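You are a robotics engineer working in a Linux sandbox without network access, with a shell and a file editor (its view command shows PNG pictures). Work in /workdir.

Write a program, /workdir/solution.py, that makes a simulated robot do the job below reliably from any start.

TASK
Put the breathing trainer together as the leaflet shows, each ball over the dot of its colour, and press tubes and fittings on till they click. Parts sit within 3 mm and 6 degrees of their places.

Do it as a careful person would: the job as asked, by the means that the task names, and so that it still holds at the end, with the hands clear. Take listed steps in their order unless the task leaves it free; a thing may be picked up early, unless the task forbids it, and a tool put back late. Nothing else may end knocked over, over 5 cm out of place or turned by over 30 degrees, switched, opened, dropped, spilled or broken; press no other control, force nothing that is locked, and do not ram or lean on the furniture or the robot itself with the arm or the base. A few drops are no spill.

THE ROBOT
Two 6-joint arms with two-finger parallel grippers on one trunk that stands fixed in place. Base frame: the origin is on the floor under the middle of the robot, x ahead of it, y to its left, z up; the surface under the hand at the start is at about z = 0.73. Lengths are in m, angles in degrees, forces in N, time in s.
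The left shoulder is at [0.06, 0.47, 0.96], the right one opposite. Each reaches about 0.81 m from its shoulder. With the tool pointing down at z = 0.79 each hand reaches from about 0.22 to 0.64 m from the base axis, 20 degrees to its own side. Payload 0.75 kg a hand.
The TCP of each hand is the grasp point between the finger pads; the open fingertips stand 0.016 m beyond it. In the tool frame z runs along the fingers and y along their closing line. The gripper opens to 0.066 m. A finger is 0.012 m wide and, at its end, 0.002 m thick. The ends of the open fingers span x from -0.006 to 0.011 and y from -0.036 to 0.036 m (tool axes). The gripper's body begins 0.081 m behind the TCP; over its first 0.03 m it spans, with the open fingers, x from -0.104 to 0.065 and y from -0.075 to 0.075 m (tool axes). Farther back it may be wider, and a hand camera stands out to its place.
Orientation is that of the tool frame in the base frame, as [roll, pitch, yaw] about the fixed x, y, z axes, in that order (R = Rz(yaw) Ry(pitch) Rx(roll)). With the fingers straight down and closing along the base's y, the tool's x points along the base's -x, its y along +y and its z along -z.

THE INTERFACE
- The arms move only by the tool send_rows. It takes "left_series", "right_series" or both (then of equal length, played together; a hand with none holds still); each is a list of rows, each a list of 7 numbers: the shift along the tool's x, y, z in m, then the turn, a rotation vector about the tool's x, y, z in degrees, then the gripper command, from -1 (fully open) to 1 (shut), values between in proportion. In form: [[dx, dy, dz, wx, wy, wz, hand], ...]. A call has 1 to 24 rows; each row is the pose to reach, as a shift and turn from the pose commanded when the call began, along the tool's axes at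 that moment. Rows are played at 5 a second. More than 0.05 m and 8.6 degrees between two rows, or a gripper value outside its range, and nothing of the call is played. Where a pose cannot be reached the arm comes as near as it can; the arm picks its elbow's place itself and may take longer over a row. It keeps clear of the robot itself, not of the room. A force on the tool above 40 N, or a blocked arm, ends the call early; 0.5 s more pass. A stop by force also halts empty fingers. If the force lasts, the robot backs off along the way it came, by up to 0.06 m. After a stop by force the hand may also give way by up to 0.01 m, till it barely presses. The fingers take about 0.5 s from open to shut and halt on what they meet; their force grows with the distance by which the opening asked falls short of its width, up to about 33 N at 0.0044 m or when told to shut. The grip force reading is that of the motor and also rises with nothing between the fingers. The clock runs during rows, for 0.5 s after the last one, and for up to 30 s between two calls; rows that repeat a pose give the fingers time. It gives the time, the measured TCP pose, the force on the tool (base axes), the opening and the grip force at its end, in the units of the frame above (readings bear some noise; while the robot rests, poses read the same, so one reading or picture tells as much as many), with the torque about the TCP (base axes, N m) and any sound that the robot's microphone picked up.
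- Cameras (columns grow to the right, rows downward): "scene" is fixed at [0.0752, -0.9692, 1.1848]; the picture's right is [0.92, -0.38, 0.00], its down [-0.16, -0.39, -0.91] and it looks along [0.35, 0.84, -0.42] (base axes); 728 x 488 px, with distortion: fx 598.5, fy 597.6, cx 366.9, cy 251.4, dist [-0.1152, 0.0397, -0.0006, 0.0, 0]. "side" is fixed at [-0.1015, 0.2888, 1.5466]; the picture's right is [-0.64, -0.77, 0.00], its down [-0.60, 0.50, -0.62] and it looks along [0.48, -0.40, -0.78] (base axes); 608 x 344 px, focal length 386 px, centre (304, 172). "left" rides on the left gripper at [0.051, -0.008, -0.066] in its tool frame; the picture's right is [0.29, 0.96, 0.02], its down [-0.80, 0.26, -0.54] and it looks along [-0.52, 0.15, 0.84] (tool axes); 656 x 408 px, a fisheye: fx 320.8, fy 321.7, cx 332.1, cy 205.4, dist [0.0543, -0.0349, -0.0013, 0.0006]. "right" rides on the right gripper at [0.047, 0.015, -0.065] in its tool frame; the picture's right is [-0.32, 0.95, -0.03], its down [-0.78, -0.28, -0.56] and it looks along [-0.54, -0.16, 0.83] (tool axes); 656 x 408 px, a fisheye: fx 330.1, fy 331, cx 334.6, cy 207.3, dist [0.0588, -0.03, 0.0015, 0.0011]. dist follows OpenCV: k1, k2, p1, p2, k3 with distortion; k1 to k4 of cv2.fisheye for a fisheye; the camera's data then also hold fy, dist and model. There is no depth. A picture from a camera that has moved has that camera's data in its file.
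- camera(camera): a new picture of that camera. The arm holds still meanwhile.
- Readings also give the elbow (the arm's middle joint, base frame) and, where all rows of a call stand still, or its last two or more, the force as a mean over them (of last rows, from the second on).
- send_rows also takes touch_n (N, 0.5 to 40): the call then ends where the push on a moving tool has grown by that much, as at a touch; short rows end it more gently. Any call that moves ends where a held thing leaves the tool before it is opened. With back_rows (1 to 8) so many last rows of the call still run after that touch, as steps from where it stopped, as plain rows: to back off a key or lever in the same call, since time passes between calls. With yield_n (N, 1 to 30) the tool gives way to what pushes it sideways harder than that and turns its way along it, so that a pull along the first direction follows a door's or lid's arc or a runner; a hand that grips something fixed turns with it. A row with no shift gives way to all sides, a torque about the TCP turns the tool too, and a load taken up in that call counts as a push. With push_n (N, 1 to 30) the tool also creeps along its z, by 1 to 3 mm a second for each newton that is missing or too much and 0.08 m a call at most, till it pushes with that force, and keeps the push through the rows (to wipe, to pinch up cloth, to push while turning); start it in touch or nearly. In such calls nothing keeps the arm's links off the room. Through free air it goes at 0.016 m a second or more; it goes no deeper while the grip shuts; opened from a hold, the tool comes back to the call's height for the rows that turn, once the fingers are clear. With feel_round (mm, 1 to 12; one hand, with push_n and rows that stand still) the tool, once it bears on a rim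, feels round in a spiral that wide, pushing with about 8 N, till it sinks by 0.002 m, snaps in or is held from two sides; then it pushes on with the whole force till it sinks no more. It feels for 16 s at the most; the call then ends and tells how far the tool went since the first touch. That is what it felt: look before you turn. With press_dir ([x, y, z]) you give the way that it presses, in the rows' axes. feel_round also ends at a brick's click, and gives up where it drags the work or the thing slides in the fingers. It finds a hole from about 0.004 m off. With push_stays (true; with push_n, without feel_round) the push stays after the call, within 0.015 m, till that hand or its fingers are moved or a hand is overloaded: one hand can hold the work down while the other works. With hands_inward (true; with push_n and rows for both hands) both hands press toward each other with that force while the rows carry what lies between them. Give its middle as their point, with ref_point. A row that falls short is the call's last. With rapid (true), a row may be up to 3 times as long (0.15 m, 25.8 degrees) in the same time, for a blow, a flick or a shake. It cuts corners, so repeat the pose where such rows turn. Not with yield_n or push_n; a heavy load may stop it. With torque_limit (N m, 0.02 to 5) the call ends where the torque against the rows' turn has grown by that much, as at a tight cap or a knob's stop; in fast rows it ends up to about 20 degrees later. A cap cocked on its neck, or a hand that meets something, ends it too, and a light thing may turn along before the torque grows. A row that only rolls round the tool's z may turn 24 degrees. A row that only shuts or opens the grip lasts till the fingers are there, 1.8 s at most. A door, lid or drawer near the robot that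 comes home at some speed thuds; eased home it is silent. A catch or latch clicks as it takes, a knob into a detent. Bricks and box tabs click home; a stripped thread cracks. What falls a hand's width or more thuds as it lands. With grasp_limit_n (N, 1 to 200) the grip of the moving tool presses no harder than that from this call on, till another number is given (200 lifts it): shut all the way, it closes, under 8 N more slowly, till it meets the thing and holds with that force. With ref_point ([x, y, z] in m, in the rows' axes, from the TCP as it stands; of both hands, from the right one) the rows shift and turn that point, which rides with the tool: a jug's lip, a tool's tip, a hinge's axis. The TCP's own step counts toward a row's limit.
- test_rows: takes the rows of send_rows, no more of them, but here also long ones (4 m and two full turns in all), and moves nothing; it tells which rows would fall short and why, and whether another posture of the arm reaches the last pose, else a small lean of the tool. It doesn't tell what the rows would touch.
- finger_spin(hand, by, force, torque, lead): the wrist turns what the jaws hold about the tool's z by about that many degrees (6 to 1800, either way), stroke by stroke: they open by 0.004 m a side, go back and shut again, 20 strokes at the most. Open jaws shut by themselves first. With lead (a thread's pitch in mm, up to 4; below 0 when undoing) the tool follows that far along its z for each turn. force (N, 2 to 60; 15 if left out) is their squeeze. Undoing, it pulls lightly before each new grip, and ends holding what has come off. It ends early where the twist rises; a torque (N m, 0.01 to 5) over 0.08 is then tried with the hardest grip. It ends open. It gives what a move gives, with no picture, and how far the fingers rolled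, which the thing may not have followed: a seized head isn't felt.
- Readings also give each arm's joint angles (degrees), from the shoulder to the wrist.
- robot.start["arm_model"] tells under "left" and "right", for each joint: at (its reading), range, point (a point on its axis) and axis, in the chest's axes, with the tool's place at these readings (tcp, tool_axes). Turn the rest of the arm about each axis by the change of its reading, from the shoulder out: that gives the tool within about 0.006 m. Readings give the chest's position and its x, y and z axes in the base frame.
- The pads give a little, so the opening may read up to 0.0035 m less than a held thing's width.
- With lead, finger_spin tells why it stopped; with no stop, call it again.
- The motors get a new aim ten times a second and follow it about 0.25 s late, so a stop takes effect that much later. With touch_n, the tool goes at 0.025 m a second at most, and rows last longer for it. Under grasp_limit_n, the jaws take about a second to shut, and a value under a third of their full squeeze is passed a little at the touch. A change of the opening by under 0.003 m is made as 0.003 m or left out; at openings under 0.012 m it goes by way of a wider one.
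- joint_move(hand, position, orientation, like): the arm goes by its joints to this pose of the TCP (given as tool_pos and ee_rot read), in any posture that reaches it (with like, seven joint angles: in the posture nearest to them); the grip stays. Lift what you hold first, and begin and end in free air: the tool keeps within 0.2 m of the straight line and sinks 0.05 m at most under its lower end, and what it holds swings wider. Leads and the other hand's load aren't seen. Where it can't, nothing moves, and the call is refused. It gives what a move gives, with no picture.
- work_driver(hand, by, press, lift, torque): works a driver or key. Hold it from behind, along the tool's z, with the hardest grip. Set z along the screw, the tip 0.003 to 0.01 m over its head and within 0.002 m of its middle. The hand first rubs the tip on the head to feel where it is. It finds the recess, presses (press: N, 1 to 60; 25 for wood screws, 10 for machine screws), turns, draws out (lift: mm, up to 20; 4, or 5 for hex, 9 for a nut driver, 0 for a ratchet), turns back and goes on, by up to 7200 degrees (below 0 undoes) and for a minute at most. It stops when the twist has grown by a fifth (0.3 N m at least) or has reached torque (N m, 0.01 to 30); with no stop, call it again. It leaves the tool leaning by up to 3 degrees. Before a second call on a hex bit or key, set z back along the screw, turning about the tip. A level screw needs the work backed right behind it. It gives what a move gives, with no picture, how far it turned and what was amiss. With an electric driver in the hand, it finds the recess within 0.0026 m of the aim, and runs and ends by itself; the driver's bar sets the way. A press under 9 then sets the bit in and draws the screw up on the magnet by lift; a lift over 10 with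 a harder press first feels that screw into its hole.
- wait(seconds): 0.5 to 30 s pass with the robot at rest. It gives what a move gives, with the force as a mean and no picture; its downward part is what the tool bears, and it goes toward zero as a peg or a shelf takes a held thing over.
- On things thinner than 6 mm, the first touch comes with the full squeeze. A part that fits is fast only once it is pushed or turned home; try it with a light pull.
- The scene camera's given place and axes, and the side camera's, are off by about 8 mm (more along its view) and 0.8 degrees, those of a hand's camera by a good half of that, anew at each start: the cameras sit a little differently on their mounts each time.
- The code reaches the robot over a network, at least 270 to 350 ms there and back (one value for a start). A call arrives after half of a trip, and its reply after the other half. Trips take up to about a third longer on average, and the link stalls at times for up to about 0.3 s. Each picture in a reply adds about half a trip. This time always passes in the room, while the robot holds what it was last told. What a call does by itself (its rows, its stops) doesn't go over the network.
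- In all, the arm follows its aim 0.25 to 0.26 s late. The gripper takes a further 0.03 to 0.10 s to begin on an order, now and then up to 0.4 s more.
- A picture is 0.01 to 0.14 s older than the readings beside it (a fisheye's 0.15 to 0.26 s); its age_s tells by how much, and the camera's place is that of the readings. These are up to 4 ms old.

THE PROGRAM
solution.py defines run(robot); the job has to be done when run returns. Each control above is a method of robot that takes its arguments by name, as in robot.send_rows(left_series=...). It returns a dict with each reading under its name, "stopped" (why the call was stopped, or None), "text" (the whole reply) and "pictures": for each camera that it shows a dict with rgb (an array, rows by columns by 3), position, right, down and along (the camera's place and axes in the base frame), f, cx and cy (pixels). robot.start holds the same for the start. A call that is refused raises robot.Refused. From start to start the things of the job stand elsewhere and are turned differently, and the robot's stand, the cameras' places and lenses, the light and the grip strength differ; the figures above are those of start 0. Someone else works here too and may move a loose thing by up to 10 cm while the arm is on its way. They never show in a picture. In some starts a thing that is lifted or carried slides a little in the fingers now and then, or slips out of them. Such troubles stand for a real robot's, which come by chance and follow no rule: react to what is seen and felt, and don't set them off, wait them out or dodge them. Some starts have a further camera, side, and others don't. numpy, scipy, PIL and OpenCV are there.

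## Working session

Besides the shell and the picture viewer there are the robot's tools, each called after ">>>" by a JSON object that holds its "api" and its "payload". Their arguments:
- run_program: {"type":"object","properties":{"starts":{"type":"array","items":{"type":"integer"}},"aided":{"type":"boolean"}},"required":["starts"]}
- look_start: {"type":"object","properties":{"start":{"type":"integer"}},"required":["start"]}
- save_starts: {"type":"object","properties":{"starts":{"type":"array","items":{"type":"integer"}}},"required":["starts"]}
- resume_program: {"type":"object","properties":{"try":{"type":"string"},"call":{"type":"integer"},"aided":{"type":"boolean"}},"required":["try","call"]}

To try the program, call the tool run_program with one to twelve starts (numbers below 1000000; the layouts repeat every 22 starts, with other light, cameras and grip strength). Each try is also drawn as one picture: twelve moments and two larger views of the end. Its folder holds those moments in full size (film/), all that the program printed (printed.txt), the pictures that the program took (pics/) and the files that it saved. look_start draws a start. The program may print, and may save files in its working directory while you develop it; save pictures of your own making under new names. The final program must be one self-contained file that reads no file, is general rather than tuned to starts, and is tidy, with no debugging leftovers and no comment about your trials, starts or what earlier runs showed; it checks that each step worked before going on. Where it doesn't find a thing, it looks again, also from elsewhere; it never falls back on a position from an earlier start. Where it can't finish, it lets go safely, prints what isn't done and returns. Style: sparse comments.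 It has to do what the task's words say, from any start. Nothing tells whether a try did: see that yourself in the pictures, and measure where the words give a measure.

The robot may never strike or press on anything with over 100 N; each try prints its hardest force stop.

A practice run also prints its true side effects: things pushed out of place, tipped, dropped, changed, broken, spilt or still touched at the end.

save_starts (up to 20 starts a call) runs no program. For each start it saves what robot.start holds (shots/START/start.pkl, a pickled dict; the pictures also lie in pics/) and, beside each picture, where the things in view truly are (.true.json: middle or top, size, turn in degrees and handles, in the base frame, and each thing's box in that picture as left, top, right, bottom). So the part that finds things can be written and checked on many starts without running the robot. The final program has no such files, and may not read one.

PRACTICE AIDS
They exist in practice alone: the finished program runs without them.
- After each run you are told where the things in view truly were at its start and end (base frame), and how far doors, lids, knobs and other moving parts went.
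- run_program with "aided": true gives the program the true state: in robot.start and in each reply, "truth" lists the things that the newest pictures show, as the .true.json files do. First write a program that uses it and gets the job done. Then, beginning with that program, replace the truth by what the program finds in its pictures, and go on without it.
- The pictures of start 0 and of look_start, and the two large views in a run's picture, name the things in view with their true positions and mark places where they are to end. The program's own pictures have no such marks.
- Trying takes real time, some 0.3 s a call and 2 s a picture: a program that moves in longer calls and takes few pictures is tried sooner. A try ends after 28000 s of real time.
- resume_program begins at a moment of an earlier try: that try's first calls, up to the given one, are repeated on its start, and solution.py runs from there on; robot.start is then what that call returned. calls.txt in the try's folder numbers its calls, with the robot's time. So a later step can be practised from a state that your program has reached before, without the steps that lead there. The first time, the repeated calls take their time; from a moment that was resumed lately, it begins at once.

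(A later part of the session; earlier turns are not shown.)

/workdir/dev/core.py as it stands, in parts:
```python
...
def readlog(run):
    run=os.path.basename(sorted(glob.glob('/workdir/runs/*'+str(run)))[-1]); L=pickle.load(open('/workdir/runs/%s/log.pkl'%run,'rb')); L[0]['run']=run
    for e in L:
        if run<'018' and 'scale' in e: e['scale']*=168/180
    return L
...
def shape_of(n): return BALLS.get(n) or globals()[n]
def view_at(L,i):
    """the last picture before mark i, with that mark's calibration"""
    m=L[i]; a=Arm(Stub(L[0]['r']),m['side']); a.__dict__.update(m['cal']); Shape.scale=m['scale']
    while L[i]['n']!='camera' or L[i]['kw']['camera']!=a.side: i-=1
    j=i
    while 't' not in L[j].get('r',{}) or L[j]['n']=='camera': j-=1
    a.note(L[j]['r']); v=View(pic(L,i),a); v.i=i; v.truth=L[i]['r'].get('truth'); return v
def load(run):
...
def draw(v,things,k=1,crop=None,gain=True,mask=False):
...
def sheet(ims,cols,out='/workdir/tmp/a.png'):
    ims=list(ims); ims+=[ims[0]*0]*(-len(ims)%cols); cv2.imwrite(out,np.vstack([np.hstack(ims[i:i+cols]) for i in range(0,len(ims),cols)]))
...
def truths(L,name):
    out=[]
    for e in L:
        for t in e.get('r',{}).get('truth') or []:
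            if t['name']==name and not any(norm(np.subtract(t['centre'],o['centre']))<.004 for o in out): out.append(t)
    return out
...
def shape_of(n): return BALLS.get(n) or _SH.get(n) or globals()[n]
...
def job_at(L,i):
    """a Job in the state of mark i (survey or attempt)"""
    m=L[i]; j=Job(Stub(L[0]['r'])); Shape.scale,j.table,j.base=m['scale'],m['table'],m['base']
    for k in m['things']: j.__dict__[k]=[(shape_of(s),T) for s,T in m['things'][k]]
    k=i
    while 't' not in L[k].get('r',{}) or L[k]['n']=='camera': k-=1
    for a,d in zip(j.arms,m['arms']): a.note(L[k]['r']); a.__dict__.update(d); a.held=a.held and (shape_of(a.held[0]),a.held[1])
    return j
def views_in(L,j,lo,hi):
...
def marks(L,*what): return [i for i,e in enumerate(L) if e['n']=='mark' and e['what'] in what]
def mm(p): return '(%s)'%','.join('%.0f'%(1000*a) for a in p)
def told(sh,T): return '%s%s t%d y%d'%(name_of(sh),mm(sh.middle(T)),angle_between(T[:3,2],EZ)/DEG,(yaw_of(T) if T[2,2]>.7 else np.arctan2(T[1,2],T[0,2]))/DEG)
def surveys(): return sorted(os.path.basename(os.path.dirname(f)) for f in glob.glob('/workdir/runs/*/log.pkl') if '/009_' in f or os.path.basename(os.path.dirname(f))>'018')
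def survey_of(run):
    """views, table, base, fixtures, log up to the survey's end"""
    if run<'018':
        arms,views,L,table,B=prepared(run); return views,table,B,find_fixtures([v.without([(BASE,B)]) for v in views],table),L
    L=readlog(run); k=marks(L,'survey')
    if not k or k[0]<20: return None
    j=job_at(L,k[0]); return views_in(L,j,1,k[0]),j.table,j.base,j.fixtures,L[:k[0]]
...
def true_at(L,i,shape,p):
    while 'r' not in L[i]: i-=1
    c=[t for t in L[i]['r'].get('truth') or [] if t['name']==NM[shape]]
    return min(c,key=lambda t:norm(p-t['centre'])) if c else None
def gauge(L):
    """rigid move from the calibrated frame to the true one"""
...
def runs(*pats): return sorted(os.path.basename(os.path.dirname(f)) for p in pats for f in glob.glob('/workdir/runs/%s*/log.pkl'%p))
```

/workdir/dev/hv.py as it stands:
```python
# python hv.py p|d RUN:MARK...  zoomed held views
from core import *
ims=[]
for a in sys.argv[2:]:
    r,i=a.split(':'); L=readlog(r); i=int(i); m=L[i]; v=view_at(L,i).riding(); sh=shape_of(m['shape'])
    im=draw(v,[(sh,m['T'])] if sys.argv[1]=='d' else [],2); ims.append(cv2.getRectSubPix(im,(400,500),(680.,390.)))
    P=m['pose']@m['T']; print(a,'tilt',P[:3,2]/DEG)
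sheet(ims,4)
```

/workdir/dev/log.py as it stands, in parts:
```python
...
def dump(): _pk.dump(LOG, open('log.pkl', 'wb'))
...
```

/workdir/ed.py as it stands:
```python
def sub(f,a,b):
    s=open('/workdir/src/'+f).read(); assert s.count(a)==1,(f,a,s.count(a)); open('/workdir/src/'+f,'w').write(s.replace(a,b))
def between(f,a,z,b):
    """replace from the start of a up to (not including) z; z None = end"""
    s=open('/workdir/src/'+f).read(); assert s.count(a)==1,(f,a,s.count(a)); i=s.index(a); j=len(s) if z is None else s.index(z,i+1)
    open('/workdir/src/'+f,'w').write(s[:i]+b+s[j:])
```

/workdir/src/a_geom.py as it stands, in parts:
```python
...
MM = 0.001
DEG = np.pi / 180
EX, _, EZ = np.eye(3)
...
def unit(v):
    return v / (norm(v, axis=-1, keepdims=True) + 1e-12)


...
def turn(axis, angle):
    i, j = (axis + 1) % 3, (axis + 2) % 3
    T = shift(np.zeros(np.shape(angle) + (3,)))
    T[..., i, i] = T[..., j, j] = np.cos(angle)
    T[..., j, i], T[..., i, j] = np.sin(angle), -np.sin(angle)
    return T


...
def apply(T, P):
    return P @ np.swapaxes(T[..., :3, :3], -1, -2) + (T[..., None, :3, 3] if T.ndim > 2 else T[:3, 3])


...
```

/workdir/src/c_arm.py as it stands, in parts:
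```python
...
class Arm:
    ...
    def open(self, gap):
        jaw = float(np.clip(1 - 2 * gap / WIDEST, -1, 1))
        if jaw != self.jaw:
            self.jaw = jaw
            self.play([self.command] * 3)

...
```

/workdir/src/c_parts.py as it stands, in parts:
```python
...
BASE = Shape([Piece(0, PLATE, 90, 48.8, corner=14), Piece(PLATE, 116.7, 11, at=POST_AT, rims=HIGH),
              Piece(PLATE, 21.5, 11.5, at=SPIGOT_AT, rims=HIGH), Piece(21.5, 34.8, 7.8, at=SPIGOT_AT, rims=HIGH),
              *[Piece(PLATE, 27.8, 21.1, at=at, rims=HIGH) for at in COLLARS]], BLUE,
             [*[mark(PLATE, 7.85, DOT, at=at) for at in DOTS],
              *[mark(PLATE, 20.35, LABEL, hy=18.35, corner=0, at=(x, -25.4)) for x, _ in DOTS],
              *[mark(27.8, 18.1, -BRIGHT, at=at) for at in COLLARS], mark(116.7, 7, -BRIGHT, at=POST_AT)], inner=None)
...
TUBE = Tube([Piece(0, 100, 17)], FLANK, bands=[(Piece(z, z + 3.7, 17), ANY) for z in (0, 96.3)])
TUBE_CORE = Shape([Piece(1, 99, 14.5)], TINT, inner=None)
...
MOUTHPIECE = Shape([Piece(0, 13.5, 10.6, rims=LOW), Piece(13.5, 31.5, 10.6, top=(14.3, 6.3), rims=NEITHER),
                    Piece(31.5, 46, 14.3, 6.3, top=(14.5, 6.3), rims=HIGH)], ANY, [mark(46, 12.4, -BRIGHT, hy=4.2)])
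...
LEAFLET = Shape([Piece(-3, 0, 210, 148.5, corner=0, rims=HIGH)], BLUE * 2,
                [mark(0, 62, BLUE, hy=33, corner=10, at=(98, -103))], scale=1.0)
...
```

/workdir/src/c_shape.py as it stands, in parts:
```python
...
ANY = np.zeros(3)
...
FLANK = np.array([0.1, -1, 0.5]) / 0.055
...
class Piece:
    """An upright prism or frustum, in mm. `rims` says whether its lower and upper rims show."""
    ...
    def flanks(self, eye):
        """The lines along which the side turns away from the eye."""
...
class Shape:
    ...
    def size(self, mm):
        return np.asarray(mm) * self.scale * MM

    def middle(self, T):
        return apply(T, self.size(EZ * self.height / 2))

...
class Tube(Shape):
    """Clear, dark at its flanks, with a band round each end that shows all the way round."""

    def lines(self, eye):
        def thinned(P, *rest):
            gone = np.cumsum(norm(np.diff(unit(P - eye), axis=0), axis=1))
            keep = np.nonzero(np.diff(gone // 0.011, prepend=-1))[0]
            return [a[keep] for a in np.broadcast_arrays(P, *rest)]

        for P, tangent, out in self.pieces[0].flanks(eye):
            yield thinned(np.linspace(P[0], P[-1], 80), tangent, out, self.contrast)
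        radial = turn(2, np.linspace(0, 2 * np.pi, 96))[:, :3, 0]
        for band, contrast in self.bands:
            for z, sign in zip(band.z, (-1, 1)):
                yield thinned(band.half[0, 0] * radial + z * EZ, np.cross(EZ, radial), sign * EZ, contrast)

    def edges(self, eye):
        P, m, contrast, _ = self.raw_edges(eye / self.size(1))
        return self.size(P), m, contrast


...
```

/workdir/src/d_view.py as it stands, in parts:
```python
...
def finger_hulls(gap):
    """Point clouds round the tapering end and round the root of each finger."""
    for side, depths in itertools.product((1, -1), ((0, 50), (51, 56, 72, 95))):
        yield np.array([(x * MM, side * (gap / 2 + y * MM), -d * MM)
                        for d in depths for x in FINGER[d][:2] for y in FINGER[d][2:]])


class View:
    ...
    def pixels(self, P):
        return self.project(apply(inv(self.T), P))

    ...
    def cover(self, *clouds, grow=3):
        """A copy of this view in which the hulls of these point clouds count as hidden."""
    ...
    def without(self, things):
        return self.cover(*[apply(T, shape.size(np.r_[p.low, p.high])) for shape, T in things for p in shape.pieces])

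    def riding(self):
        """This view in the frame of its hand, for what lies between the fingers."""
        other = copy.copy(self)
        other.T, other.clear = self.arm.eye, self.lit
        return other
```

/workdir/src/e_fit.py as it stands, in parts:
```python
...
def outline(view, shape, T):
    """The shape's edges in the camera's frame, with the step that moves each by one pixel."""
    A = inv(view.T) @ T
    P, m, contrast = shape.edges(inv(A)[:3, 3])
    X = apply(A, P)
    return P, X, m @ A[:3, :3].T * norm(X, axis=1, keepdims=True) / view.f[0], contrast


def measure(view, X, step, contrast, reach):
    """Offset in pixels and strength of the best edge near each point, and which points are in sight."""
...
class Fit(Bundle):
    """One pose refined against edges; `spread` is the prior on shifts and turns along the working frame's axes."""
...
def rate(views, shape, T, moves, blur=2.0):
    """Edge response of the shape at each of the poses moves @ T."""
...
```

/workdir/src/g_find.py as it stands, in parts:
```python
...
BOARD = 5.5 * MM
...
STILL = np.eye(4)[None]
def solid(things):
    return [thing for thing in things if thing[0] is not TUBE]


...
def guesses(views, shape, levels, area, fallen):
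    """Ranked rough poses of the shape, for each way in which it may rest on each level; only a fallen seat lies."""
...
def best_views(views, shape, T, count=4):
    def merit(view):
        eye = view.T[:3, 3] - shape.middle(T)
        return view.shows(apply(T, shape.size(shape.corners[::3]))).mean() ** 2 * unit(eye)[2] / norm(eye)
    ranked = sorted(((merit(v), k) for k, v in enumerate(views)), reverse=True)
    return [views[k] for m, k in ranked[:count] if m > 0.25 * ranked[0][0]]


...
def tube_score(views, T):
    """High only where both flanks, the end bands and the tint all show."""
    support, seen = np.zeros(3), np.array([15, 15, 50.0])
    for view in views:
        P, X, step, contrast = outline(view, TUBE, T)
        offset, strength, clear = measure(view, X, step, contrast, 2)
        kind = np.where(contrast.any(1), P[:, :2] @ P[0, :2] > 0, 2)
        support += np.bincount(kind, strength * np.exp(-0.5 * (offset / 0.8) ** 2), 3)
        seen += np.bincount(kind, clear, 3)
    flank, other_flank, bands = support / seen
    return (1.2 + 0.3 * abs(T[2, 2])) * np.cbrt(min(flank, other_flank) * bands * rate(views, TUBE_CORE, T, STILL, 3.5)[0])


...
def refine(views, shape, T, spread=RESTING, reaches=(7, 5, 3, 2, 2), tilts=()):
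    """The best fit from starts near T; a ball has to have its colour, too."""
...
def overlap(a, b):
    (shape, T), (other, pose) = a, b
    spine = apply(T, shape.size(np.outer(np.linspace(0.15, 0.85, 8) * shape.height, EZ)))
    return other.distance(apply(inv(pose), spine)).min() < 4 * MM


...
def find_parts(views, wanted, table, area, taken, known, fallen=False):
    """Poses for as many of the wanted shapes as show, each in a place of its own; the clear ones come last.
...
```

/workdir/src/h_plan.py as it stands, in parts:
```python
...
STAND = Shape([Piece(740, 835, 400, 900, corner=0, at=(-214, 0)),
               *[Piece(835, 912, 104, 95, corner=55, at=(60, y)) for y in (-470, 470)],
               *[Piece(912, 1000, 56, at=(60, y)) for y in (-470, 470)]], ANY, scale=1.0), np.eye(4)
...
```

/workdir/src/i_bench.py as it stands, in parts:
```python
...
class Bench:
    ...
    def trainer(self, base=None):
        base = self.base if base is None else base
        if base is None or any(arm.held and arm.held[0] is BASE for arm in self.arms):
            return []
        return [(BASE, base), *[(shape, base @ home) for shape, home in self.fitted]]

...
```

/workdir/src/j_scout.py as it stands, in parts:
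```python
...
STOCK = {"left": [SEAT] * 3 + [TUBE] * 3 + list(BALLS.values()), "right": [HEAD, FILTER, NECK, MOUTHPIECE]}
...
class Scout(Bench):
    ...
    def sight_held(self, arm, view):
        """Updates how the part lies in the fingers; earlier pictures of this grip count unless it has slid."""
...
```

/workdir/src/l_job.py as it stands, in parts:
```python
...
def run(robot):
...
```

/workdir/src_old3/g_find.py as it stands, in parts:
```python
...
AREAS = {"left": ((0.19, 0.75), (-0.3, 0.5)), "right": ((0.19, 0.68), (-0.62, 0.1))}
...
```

View /workdir/tmp/a.png

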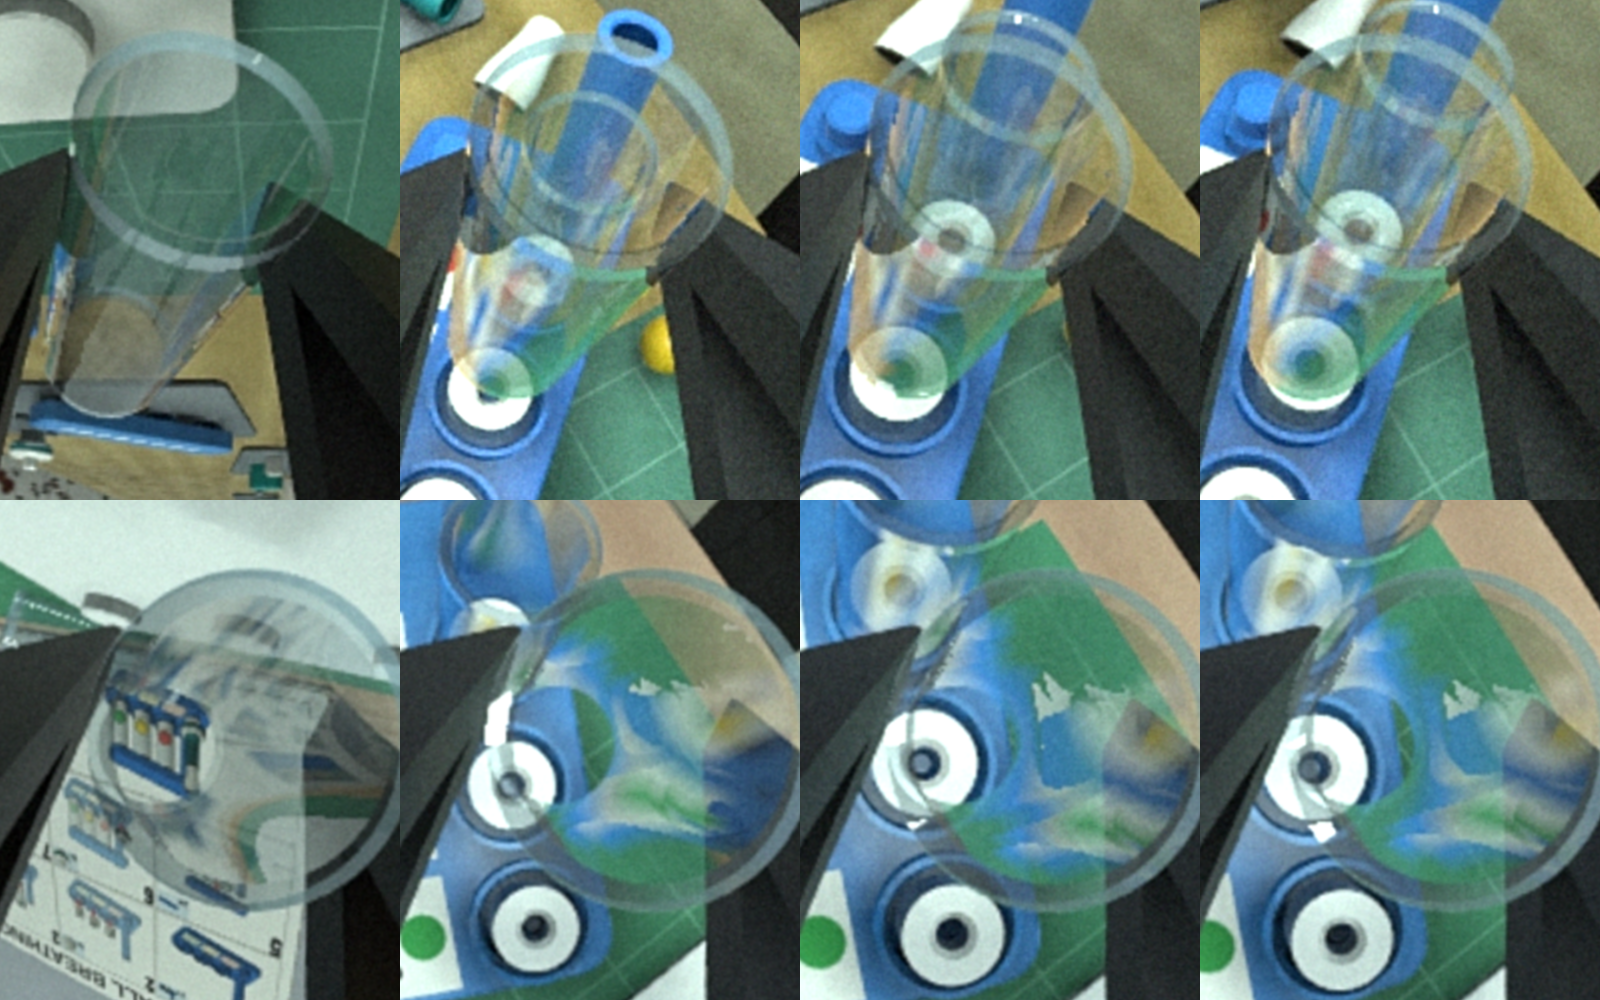

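```bash
cd /workdir/dev; cat > t43.py <<'EOF'
from core import *
from multiprocessing import Pool
cv2.setNumThreads(1)
class Ring(Tube):
    def lines(self, eye):
        def thinned(P, *rest):
            gone = np.cumsum(norm(np.diff(unit(P - eye), axis=0), axis=1))
            keep = np.nonzero(np.diff(gone // 0.011, prepend=-1))[0]
            return [a[keep] for a in np.broadcast_arrays(P, *rest)]
        for P, tangent, out in self.pieces[0].flanks(eye):
            yield thinned(np.linspace(P[0], P[-1], 80), tangent, out, self.contrast)
        radial = turn(2, np.linspace(0, 2 * np.pi, 96))[:, :3, 0]; tangent=np.cross(EZ, radial)
        for band, contrast in self.bands:
            corners = np.array([r * radial + z * EZ for r in (self.bore, band.half[0, 0]) for z in band.z])
            across = np.cross(tangent, corners.mean(0) - eye)
            for out in (across, -across):
                yield thinned(corners[(corners * out).sum(2).argmax(0), range(96)], tangent, out, contrast)
def make(bore,h,r=17):
    t=Ring([Piece(0,100,17)],FLANK,bands=[(Piece(z,z+h,r),ANY) for z in (0,100-h)]); t.bore=bore; return t
V={'old':TUBE,**{(b,h,r):make(b,h,r) for b,h,r in [(17,3.7,17),(16,3.7,17),(15.5,3.7,17),(15,3.7,17),(14.5,3.7,17),(16,3,17),(15.5,3,17),(15,3,17),(15.5,2.3,17),(15,2.3,17),(15.5,3,17.3),(16,3,17.3)]}}
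def one(run):
    L=readlog(run); out=[]
    ms=[i for i in marks(L,'held') if L[i]['shape']=='TUBE' and L[i]['score']>.35]
    for i in ms[::3][:3]:
        m=L[i]; v=view_at(L,i).riding()
        out.append([Fit([v],sh,m['T'],[2*MM]*3+[3*DEG]*3,(5,4,3,2,2)).score for sh in V.values()])
    return out
if __name__=='__main__':
    A=np.array(sum(Pool(2).map(one,runs('022','025')),[]))
    for k,a in zip(V,A.T): print(k,'%.3f'%a.mean())
EOF
OMP_NUM_THREADS=1 timeout 570 python t43.py
```

```text
old 0.473
(17, 3.7, 17) 0.473
(16, 3.7, 17) 0.367
(15.5, 3.7, 17) 0.366
(15, 3.7, 17) 0.385
(14.5, 3.7, 17) 0.395
(16, 3, 17) 0.388
(15.5, 3, 17) 0.373
(15, 3, 17) 0.374
(15.5, 2.3, 17) 0.378
(15, 2.3, 17) 0.376
(15.5, 3, 17.3) 0.373
(16, 3, 17.3) 0.379
```

```bash
cd /workdir/dev; cat > t44.py <<'EOF'
from core import *
L=readlog('025_start256')
for i in marks(L,'stock')[2:8]: print(i,'; '.join(told(shape_of(s),T) for s,T in L[i]['loose'] if s=='TUBE'))
j=job_at(L,546); T=[T for s,T in j.loose if s is TUBE][-1]; print(told(TUBE,T))
for a in (546,698):
    j=job_at(L,a); b=min(i for i in marks(L,'stock') if i>a)
    vs=views_in(L,j,a,b); screens=[STAND,*[t for t in j.fixtures if t[0] is LEAFLET],*solid(j.trainer())]; vs=[v.without(screens) for v in vs]
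    near=best_views(vs,TUBE,T); f=refine(near,TUBE,T); print(len(near),f.score,tube_score(near,f.T),told(TUBE,f.T),[round(rate([v],TUBE_CORE,f.T,STILL,3.5)[0],2) for v in near])
    if a==546: sheet([draw(v,[(TUBE,f.T)],2.5,380) for v in near]+[cv2.getRectSubPix(draw(v,[],2.5),(380,380),tuple(map(float,(v.pixels(TUBE.middle(f.T))+.5)*2.5))) for v in near],4)
EOF
OMP_NUM_THREADS=1 python t44.py
```

```text
588 TUBE(525,247,745) t90 y169
636 TUBE(525,247,745) t90 y169
742 
771 
814 TUBE(286,-140,777) t2 y0
863 
TUBE(310,80,772) t0 y-135
4 0.3044155611317517 -0.20094500639305593 TUBE(310,78,770) t0 y-135 [np.float64(0.03), np.float64(-0.57), np.float64(-0.64), np.float64(-0.33)]
4 0.3376102086696001 -0.2561072701597671 TUBE(311,80,772) t0 y-134 [np.float64(-0.61), np.float64(-0.35), np.float64(0.19), np.float64(0.13)]
```

View /workdir/tmp/a.png

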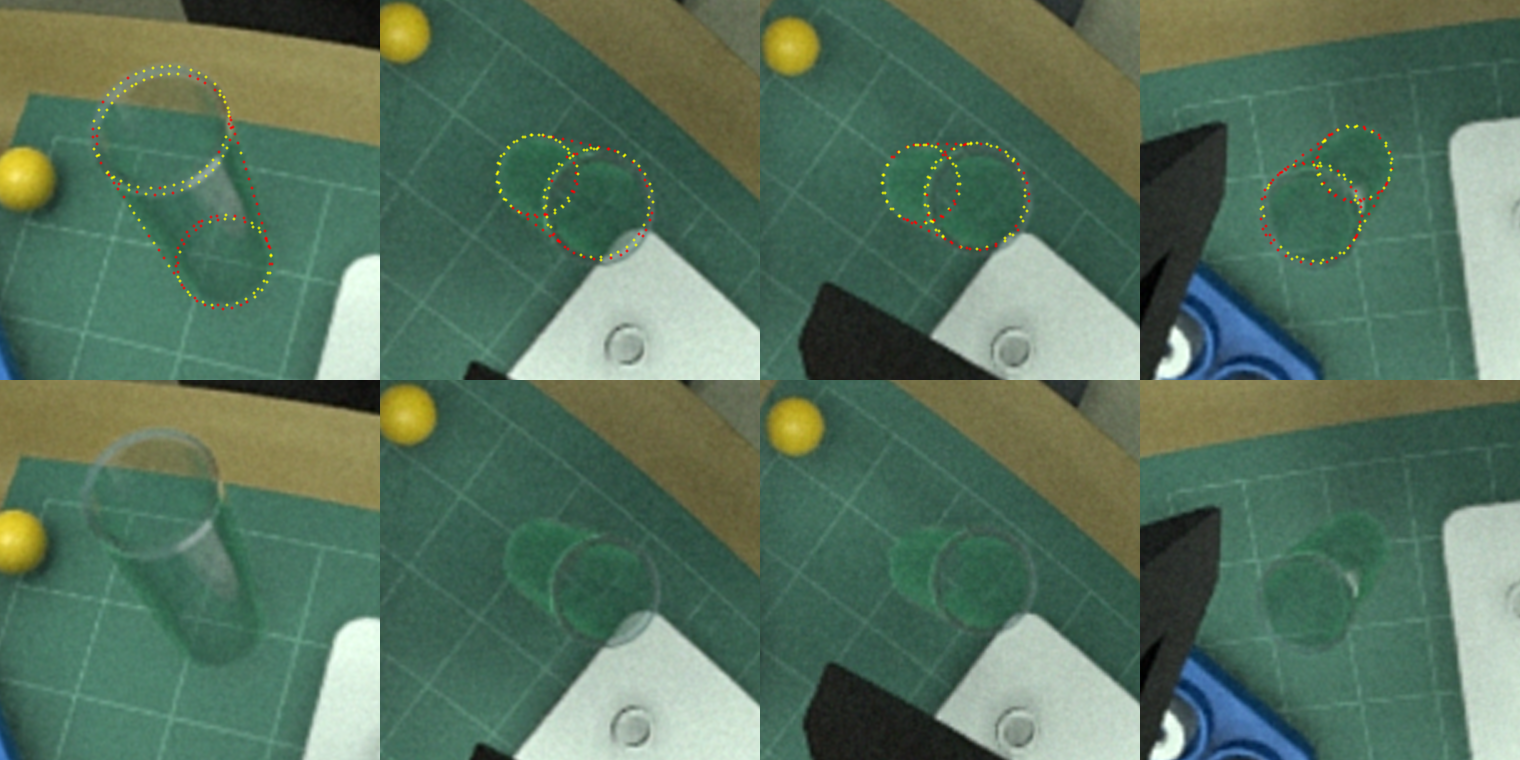

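```bash
cd /workdir/dev; cat > t45.py <<'EOF'
# flank / core response of tubes by angle to the axis
from core import *
from multiprocessing import Pool
cv2.setNumThreads(1)
def probe(v,T):
    P,X,step,con=outline(v,TUBE,T); fl=con.any(1); eye=apply(inv(T),v.T[:3,3]); ang=np.degrees(np.arccos(abs(unit(eye-P)[:,2]))); out=[ang,fl]
    for c in (con,0*con):
        for d in (0,7,-7):
            o,s,cl=measure(v,X+d*step,step,c,2); out.append(np.where(cl,s*np.exp(-.5*(o/.8)**2),np.nan))
    return np.array(out).T
def one(run):
    L=readlog(run); out=[np.zeros((0,8))]
    for i in marks(L,'held','sight'):
        m=L[i]
        if m['shape']!='TUBE' or m['score']<.3: continue
        v=view_at(L,i); v=v.riding() if m['what']=='held' else v
        if m['what']=='held': v=v.cover(*finger_hulls(v.gap))
        out.append(probe(v,m['T']))
        if m['what']=='sight' and m['T'][2,2]>.7: print(run,i,'%.2f'%m['score'],end='; ')
    return np.concatenate(out)
if __name__=='__main__':
    A=np.concatenate(Pool(2).map(one,runs('020','022','025'))); print()
    for fl in (1,0):
      for lo in range(0,90,10):
        a=A[(A[:,0]>=lo)&(A[:,0]<lo+10)&(A[:,1]==fl)]; print(fl,lo,len(a),np.nanmean(a[:,2:],0))
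EOF
OMP_NUM_THREADS=1 timeout 570 python -u t45.py
```

```text
020_start247 525 0.46; 020_start247 530 0.49; 020_start250 273 0.32; 020_start250 278 0.35; 022_start239 279 0.43; 022_start239 284 0.50; 022_start239 341 0.41; 022_start239 346 0.48; 022_start249 294 0.34; 022_start249 351 0.48; 022_start249 356 0.46; 022_start245 399 0.40; 022_start245 404 0.42; 022_start254 348 0.47; 022_start254 353 0.39; 022_start253 388 0.42; 022_start253 393 0.54; 025_start258 556 0.41; 025_start258 561 0.40; 025_start253 378 0.42; 025_start253 383 0.53; 025_start253 479 0.41; 025_start253 484 0.48; 
1 0 249 [0.38 0.15 0.13 0.55 0.15 0.25]
1 10 3118 [0.25 0.13 0.17 0.55 0.12 0.27]
1 20 8772 [0.35 0.09 0.23 0.54 0.12 0.29]
1 30 9694 [0.47 0.05 0.22 0.51 0.07 0.28]
1 40 7240 [0.47 0.05 0.21 0.48 0.04 0.28]
1 50 3770 [0.4  0.05 0.21 0.43 0.04 0.26]
1 60 1692 [0.41 0.06 0.15 0.42 0.06 0.24]
1 70 1108 [0.45 0.06 0.23 0.38 0.07 0.28]
1 80 1284 [0.52 0.07 0.25 0.49 0.1  0.29]
0 0 3385 [0.49 0.21 0.23 0.49 0.21 0.23]
0 10 20093 [0.45 0.18 0.2  0.45 0.18 0.2 ]
0 20 27912 [0.4  0.14 0.21 0.4  0.14 0.21]
0 30 24005 [0.52 0.13 0.22 0.52 0.13 0.22]
0 40 25581 [0.61 0.11 0.18 0.61 0.11 0.18]
0 50 18444 [0.56 0.08 0.17 0.56 0.08 0.17]
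0 60 9539 [0.54 0.07 0.22 0.54 0.07 0.22]
0 70 2525 [0.57 0.1  0.23 0.57 0.1  0.23]
0 80 854 [0.47 0.13 0.17 0.47 0.13 0.17]
```

```bash
cd /workdir; cat > e_.py <<'EOF'
from ed import *
sub('c_shape.py','''    """Clear, dark at its flanks, with a band round each end that shows all the way round."""''','''    """Clear, with a band round each end that shows all the way round; its flanks are dark, or mirror at a glancing view."""''')
sub('c_shape.py','''            yield thinned(np.linspace(P[0], P[-1], 80), tangent, out, self.contrast)
''','''            P = np.linspace(P[1], P[-2], 80)
            yield thinned(P, tangent, out, self.contrast * (np.abs(unit(P - eye)[:, 2:]) < 0.8))
''')
sub('g_find.py','np.where(contrast.any(1), P[:, :2] @ P[0, :2] > 0, 2)','np.where(np.abs(P[:, 2] - TUBE.size(50)) < TUBE.size(46), P[:, :2] @ P[0, :2] > 0, 2)')
EOF
python e_.py; cd dev; cat > t46.py <<'EOF'
# candidates for tubes in surveys and searches with features
from core import *
from multiprocessing import Pool
cv2.setNumThreads(1)
def feats(views,T):
    support, seen = np.zeros(4), np.array([15, 15, 25.0,25])
    for view in views:
        P, X, step, contrast = outline(view, TUBE, T)
        offset, strength, clear = measure(view, X, step, contrast, 2)
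        kind = np.where(np.abs(P[:, 2] - TUBE.size(50)) < TUBE.size(46), P[:, :2] @ P[0, :2] > 0, 2+(P[:,2]>.05))
        support += np.bincount(kind, strength * np.exp(-0.5 * (offset / 0.8) ** 2), 4)
        seen += np.bincount(kind, clear, 4)
    return np.r_[support/seen,rate(views, TUBE_CORE, T, STILL, 3.5)[0]]
def scenes():
    out=[(r,0) for r in surveys() if r[:3] in('009','019','020','022','025')]
    for r in runs('019','020','022','025'):
        L=readlog(r); out+=[(r,i) for i in marks(L,'attempt') if L[i]['attempt'] and L[i]['name'].startswith('tube') and not any(a['held'] for a in L[i]['arms'])][:4]
    return out
def scene(run,a):
    if not a:
        s=survey_of(run)
        if not s: return None
        views,table,B,X,L=s; tr=[(BASE,B)]; views=[v for v in views if v.arm.side=='left']; loose=[] if run<'018' else job_at(readlog(run),len(L)).loose
    else:
        L=readlog(run); j=job_at(L,a); b=[i for i in marks(L,'stock') if i>a]
        if not b: return None
        views,table,X,tr,L,loose=views_in(L,j,a,b[0]),j.table,j.fixtures,j.trainer(),L[a:b[0]],j.loose
    vs=[v.without([t for t in X if t[0] is LEAFLET]+[STAND,*solid(tr)]) for v in views]
    if not loose: loose=find_parts(vs,[s for s in STOCK['left'] if s is not TUBE],table,AREAS['left'],tr,[])
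    return [v.without(solid(loose)) for v in vs],table,tr+solid(loose),[t for t in truths(L,'clear tube') if not any(norm(s.middle(T)-t['centre'])<.015 for s,T in tr if s is TUBE)]
def one(a):
    s=scene(*a); out=[]
    if not s: return out
    vs,table,taken,tr=s
    for rank,T in guesses(vs,TUBE,[table,table+BOARD],AREAS['left'],False):
        if rank>5 or any(overlap((TUBE,T),o) for o in taken): continue
        near=best_views(vs,TUBE,T)
        if not near: continue
        f=refine(near,TUBE,T); d=[norm(TUBE.middle(f.T)-t['centre'])+.1*((abs(t['tilt']-90)>45)!=(f.T[2,2]>.7)) for t in tr] or [1]
        out.append(dict(scene=a,rank=rank,up=f.T[2,2]>.7,d=min(d),k=int(np.argmin(d)),n=len(near),score=f.score,old=tube_score(near,f.T),f=feats(near,f.T),T=f.T,ntrue=[t['tilt'] for t in tr]))
    return out
if __name__=='__main__':
    A=sum(Pool(2).map(one,scenes(),1),[]); pickle.dump(A,open('/workdir/tmp/tubes.pkl','wb')); print(len(A))
EOF
OMP_NUM_THREADS=1 timeout 578 python -u t46.py
```

```text
2660
```

```bash
cd /workdir/dev; cat > t47.py <<'EOF'
from core import *
A=pickle.load(open('/workdir/tmp/tubes.pkl','rb'))
S={}
for a in A: S.setdefault(a['scene'],[]).append(a)
print(len(S),'scenes')
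for s,c in S.items():
    for k,t in enumerate(c[0]['ntrue']):
        hit=[a for a in c if a['k']==k and a['d']<.016]
        if abs(t-90)>45:
            b=max(hit,key=lambda a:a['score']) if hit else None
            print('UP',s,b and (b['rank'],round(b['score'],2),round(b['old'],2),b['f']))
        elif not hit or max(a['old'] for a in hit)<.44: print('lying weak',s,[(round(a['old'],2),round(a['score'],2)) for a in hit][:3])
F=sorted([a for a in A if a['up'] and a['d']>.03],key=lambda a:-a['score'])
for a in F[:12]: print('false up',a['scene'],mm(a['T'][:3,3]),a['n'],round(a['score'],2),round(a['old'],2),a['f'])
F=sorted([a for a in A if a['d']>.06],key=lambda a:-a['old'])
for a in F[:10]: print('false',a['scene'],a['up'],mm(TUBE.middle(a['T'])),a['n'],round(a['score'],2),round(a['old'],2),a['f'])
EOF
python t47.py | sed 's/np.float64//g'
```

```text
77 scenes
UP ('009_start113', 0) (0, (0.4), (0.46), array([0.39, 0.3 , 0.21, 0.44, 0.29]))
lying weak ('009_start114', 0) [((0.36), (0.31))]
UP ('009_start117', 0) (0, (0.43), (0.5), array([0.35, 0.53, 0.28, 0.45, 0.29]))
UP ('009_start118', 0) (0, (0.33), (0.5), array([0.42, 0.36, 0.23, 0.3 , 0.39]))
UP ('019_start227', 0) (0, (0.39), (0.47), array([0.34, 0.48, 0.22, 0.44, 0.28]))
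UP ('019_start228', 0) (0, (0.35), (0.48), array([0.38, 0.31, 0.24, 0.35, 0.36]))
UP ('019_start232', 0) (0, (0.32), (0.43), array([0.3 , 0.31, 0.23, 0.31, 0.28]))
UP ('020_start250', 0) (1, (0.41), (0.42), array([0.4 , 0.29, 0.28, 0.44, 0.21]))
UP ('022_start239', 0) (1, (0.37), (0.51), array([0.33, 0.35, 0.21, 0.42, 0.36]))
UP ('022_start239', 0) (1, (0.41), (0.45), array([0.51, 0.33, 0.23, 0.45, 0.23]))
UP ('022_start245', 0) (0, (0.44), (0.56), array([0.4 , 0.43, 0.25, 0.48, 0.35]))
UP ('022_start249', 0) (0, (0.39), (0.47), array([0.36, 0.44, 0.27, 0.4 , 0.24]))
UP ('022_start254', 0) (0, (0.35), (0.45), array([0.32, 0.37, 0.18, 0.39, 0.28]))
lying weak ('025_start268', 0) [((0.21), (0.23)), ((0.35), (0.25))]
UP ('020_start247', 479) (0, (0.38), (0.44), array([0.33, 0.38, 0.23, 0.41, 0.23]))
UP ('022_start249', 300) (0, (0.36), (0.46), array([0.31, 0.42, 0.24, 0.38, 0.3 ]))
UP ('025_start256', 546) (0, (0.34), (-0.48), array([ 0.26,  0.24,  0.25,  0.37, -0.41]))
UP ('025_start256', 698) (0, (0.38), (-0.41), array([ 0.32,  0.39,  0.24,  0.4 , -0.19]))
UP ('025_start256', 772) (0, (0.38), (-0.36), array([ 0.41,  0.32,  0.28,  0.37, -0.13]))
UP ('025_start256', 821) (0, (0.35), (-0.4), array([ 0.42,  0.27,  0.24,  0.37, -0.22]))
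UP ('025_start258', 509) (0, (0.39), (0.45), array([0.43, 0.39, 0.22, 0.43, 0.2 ]))
false up ('020_start238', 343) (218,-41,740) 1 0.34 0.4 [0.16 0.19 0.26 0.23 0.49]
false up ('020_start238', 343) (219,-46,745) 1 0.34 0.34 [0.08 0.14 0.27 0.23 0.6 ]
false up ('022_start253', 576) (227,15,740) 1 0.33 0.0 [0.   0.17 0.22 0.26 0.46]
false up ('009_start113', 0) (235,4,731) 1 0.33 0.08 [0.2  0.05 0.21 0.25 0.01]
false up ('025_start256', 0) (206,264,731) 3 0.32 0.28 [0.39 0.05 0.23 0.24 0.57]
false up ('020_start238', 482) (220,-49,745) 1 0.32 0.26 [0.03 0.11 0.26 0.24 0.66]
false up ('009_start113', 0) (251,46,731) 1 0.32 0.17 [0.01 0.16 0.24 0.23 0.5 ]
false up ('020_start238', 0) (215,-16,741) 1 0.32 0.19 [0.08 0.03 0.21 0.27 0.33]
false up ('009_start113', 0) (236,5,736) 1 0.32 0.07 [0.2  0.05 0.21 0.25 0.01]
false up ('020_start238', 0) (220,-55,740) 1 0.31 0.0 [0.   0.12 0.24 0.22 0.64]
false up ('020_start238', 482) (219,-43,739) 1 0.31 0.35 [0.1  0.14 0.25 0.21 0.53]
false up ('025_start256', 0) (206,264,725) 3 0.31 0.47 [0.3  0.23 0.21 0.22 0.62]
false ('025_start256', 0) True (211,267,773) 3 0.31 0.47 [0.3  0.23 0.21 0.22 0.62]
false ('025_start256', 821) True (281,-134,781) 4 0.22 0.41 [0.21 0.17 0.3  0.12 0.59]
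false ('020_start238', 343) True (221,-41,788) 1 0.34 0.4 [0.16 0.19 0.26 0.23 0.49]
false ('025_start256', 821) True (282,-134,777) 4 0.22 0.4 [0.15 0.16 0.3  0.11 0.62]
false ('020_start238', 0) True (581,96,791) 3 0.21 0.38 [0.17 0.19 0.18 0.14 0.57]
false ('009_start111', 0) False (465,-248,742) 4 0.28 0.37 [0.53 0.21 0.19 0.14 0.8 ]
false ('022_start248', 0) True (225,26,773) 2 0.29 0.36 [0.37 0.19 0.24 0.21 0.33]
false ('020_start238', 0) True (578,91,786) 3 0.23 0.36 [0.12 0.27 0.19 0.2  0.56]
false ('009_start116', 0) True (306,186,778) 3 0.19 0.35 [0.28 0.22 0.13 0.14 0.43]
false ('022_start239', 0) True (226,247,788) 2 0.23 0.35 [0.19 0.15 0.2  0.15 0.47]
```

```bash
cd /workdir; cat > e_.py <<'EOF'
from ed import *
between('g_find.py','def tube_score(views, T):','def likelihood','''def tube_score(views, T):
    """High only where both flanks show, with the upper band of a standing tube or both bands and the tint of a lying one."""
    support, seen = np.zeros(4), np.array([15, 15, 25, 25.0])
    for view in views:
        P, X, step, contrast = outline(view, TUBE, T)
        offset, strength, clear = measure(view, X, step, contrast, 2)
        z = P[:, 2] / TUBE.size(TUBE.height)
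        kind = np.where(np.abs(z - 0.5) < 0.46, P[:, :2] @ P[0, :2] > 0, 2 + (z > 0.5))
        support += np.bincount(kind, strength * np.exp(-0.5 * (offset / 0.8) ** 2), 4)
        seen += np.bincount(kind, clear, 4)
    flanks, bands = (support / seen).reshape(2, 2)
    if T[2, 2] > 0.7:
        return 1.4 * np.sqrt(flanks.min() * bands[1])
    return 1.2 * np.cbrt(flanks.min() * bands.mean() * rate(views, TUBE_CORE, T, STILL, 3.5)[0])


''')
EOF
cat ed.py; python e_.py; sed -n '/^def tube_score/,/^def refine/p' src/g_find.py | tail -12; cat dev/t24.py
```

```text
def sub(f,a,b):
    s=open('/workdir/src/'+f).read(); assert s.count(a)==1,(f,a,s.count(a)); open('/workdir/src/'+f,'w').write(s.replace(a,b))
def between(f,a,z,b):
    """replace from the start of a up to (not including) z; z None = end"""
    s=open('/workdir/src/'+f).read(); assert s.count(a)==1,(f,a,s.count(a)); i=s.index(a); j=len(s) if z is None else s.index(z,i+1)
    open('/workdir/src/'+f,'w').write(s[:i]+b+s[j:])
        return 1.4 * np.sqrt(flanks.min() * bands[1])
    return 1.2 * np.cbrt(flanks.min() * bands.mean() * rate(views, TUBE_CORE, T, STILL, 3.5)[0])


def likelihood(views, shape, fit):
    """The score of a fit seen from above, where the white fittings are brighter than what they lie on."""
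    if shape in (FILTER, MOUTHPIECE):
        return Fit(views, Shape(shape.pieces, WHITE, shape.marks, shape.bands, shape.inner), fit.T, RESTING, (3, 2)).score
    return tube_score(views, fit.T) if shape is TUBE else fit.score


def refine(views, shape, T, spread=RESTING, reaches=(7, 5, 3, 2, 2), tilts=()):
# replay sight_held along each grip; argv[1] = size of a made-up first error (mm)
from core import *
from multiprocessing import Pool
np.set_printoptions(precision=1)
M=[]
import core; core.mark_=lambda n,**k:M.append(k)
def one(run):
    L=readlog(run); G=gauge(L); out=[]; arm=None; rng=np.random.default_rng(1); amp=float(sys.argv[1])
    for i in marks(L,'held','shut'):
        m=L[i]
        if m['what']=='shut': arm=None; continue
        sh=shape_of(m['shape']); v=view_at(L,i); H=G@m['pose']
        if sh is BASE: continue
        if not arm:
            arm=v.arm; n=0; arm.held=sh,shift(unit(rng.normal(size=3)*[1,0,1])*amp*MM)@turn(1,rng.uniform(-1.5,1.5)*amp*DEG)@m['T0']
        t0=time.time(); Scout.sight_held(None,arm,v); t0=time.time()-t0; n+=1; t=true_at(L,i,sh,sh.middle(H@arm.held[1]))
        if t: e=(sh.middle(arm.held[1])-apply(inv(H),np.array(t['centre'])))*1000; out.append((run[-3:],i,n,m['shape'][:5],e,M[-1]['seen'],round(M[-1]['score'],2),round(t0,1)))
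    return out
if __name__=='__main__':
    R=sum(Pool(2).map(one,runs(*sys.argv[2:])),[]); print(len(R),np.mean([r[-1] for r in R]))
    for r in R:
        if norm(r[4])>4.5: print(*r)
```

```bash
cd /workdir/dev; cat > t48.py <<'EOF'
# replay sight_held on tubes, tilt error
from core import *
from multiprocessing import Pool
cv2.setNumThreads(1)
M=[]
import core; core.mark_=lambda n,**k:M.append(k)
def one(run):
    L=readlog(run); G=gauge(L); out=[]; arm=None
    for i in marks(L,'held','shut'):
        m=L[i]
        if m['what']=='shut': arm=None; continue
        sh=shape_of(m['shape'])
        if sh is not TUBE: continue
        v=view_at(L,i); H=m['pose']
        if not arm: arm=v.arm; n=0; arm.held=sh,m['T0']
        if n>4: continue
        t0=time.time(); Scout.sight_held(None,arm,v); t0=time.time()-t0; n+=1; t=true_at(L,i,sh,sh.middle(G@H@arm.held[1]))
        f=lambda T:np.degrees(np.arccos(abs((H@T)[2,2])))-min(t['tilt'],180-t['tilt'])
        if t and abs((H@m['T'])[2,2])>.9: out.append((run[-3:],i,n,round(f(m['T']),1),round(f(arm.held[1]),1),M[-1]['seen'],round(M[-1]['score'],2),round(t0,1)))
    return out
if __name__=='__main__':
    R=sum(Pool(2).map(one,[r for r in runs(*sys.argv[1:]) if '247' not in r],1),[]); E=np.array([r[3:5] for r in R]); print(len(R),np.mean([r[-1] for r in R]),'rms',np.sqrt((E**2).mean(0)),(abs(E)>2.5).sum(0))
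    print('; '.join('%s:%d n%d %s>%s'%r[:5] for r in R if abs(r[4])>2.5))
EOF
OMP_NUM_THREADS=1 timeout 578 python -u t48.py 020 022 025
```

```text
183 0.35464480874316934 rms [1.24 0.6 ] [14  1]
268:305 n3 -2.9>-2.7
```

```bash
cd /workdir; cd dev; python rep.py 025_start259 marks,truth 812 862 | cut -c1-150; python hv.py d 025_start259:833 025_start259:843 2>&1 | tail -1
```

```text
812 sunk 0 NECK [-0.1  0.5  0.9] lean 79
814 force 9 [-2.  -0.7 10.4] [ 0.3  0.3 -0.2] 0
816 force 16 [-0.9 -1.7 14.4] [ 0.6  0.5 -0.4] 0
818 force 22 [-2.  -2.9 18.7] [ 0.7  0.1 -1.3] 1
820 let 0 NECK [ 0.2  0.2 -0.3] lean 79
823 attempt mouthpiece 0 None 
824 choose 1.4
831 sight r MOUTHPIECE 0.63 52.0 [-0.1  0.1  1. ] [-0.3  0.4  0.9] MOUTHPIECE(338,-263,747) t89 y39
836 sight r MOUTHPIECE 0.56 50.0 [ 0.1 -0.3 -0.3] [ 0.   0.6 -1.5] MOUTHPIECE(338,-263,747) t90 y38
839 down [-0.3 -0.2 -0.2] lean 30
841 shut 20.0
842   TRUTH send_rows mouthpiece(337,-266,787) t92 y130
845 held r MOUTHPIECE 0.39 0.32 [ 0.4 -0.1  1.2] [32.2  1.1 18.1] 
846 aside inf
847 attempt mouthpiece 1 there is no place to put the part down ['insert', 'approach', 'put_aside']
848   TRUTH send_rows mouthpiece(391,-533,1084) t54 y59
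853 base l BASE 0.58 311.0 [0.1 0.6 1. ] [ 0.3 -0.  -0.1] 
854 base l BASE 0.11 534.0 [-1.3  1.1  0.5] [-0.   0.  -0.6] 
855 base l BASE 0.13 510.0 [-6.1  3.5 -1.1] [ 0.  -0.1  1.4] 
856 base l BASE 0.11 525.0 [-0.1  0.2  0.2] [-0.1 -0.1 -0.7] 
857 base l BASE 0.20 395.0 [-1.4 -3.  -1.1] [ 0.1 -0.  -0.3] 
858 base l BASE 0.58 312.0 [-3.7 -3.1  0. ] [-0.   0.1 -0.5] 
859 base l BASE 0.17 280.0 [-1.2  0.2 -0.6] [ 0.   0.2 -0.3] 
860 aside inf
861 attempt mouthpiece 2 there is no place to put the part down ['insert', 'approach', 'put_aside']
KeyError: 'side'
```

```bash
cd /workdir/dev; cat > t49.py <<'EOF'
from core import *
L=readlog('025_start259'); ims=[]; pl=[]
for i,key in ((831,'T'),(836,'T'),(845,'T0'),(845,'T')):
    m=L[i]; v=view_at(L,i); v=v.riding() if m['what']=='held' else v; k=4 if i<840 else 2.5
    ims.append(draw(v,[(MOUTHPIECE,m[key])],k,380)); pl.append(cv2.getRectSubPix(draw(v,[],k),(380,380),tuple(map(float,(v.pixels(MOUTHPIECE.middle(m[key]))+.5)*k)))); print(m[key][:3,:3].round(2).tolist())
sheet(ims+pl,4)
print(truths(L,'flat mouthpiece')[:3])
EOF
python t49.py | cut -c1-900
```

```text
[[-0.64, -0.01, 0.77], [0.77, 0.01, 0.64], [-0.01, 1.0, 0.0]]
[[-0.62, -0.0, 0.78], [0.78, 0.01, 0.62], [-0.01, 1.0, -0.0]]
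[[0.0, 0.5, -0.87], [1.0, -0.0, 0.0], [-0.0, -0.87, -0.5]]
[[-0.29, 0.38, -0.88], [0.8, 0.6, -0.0], [0.53, -0.7, -0.48]]
[{'name': 'flat mouthpiece', 'centre': [0.337, -0.266, 0.747], 'size': [0.029, 0.021, 0.046], 'yaw': 130.0, 'tilt': 92, 'foot_top_z': [0.73, 0.764]}, {'name': 'flat mouthpiece', 'centre': [0.337, -0.266, 0.787], 'size': [0.029, 0.021, 0.046], 'yaw': 130.0, 'tilt': 92, 'foot_top_z': [0.77, 0.804]}, {'name': 'flat mouthpiece', 'centre': [0.391, -0.533, 1.084], 'size': [0.029, 0.021, 0.046], 'yaw': 59.0, 'tilt': 54, 'foot_top_z': [1.058, 1.111]}]
```

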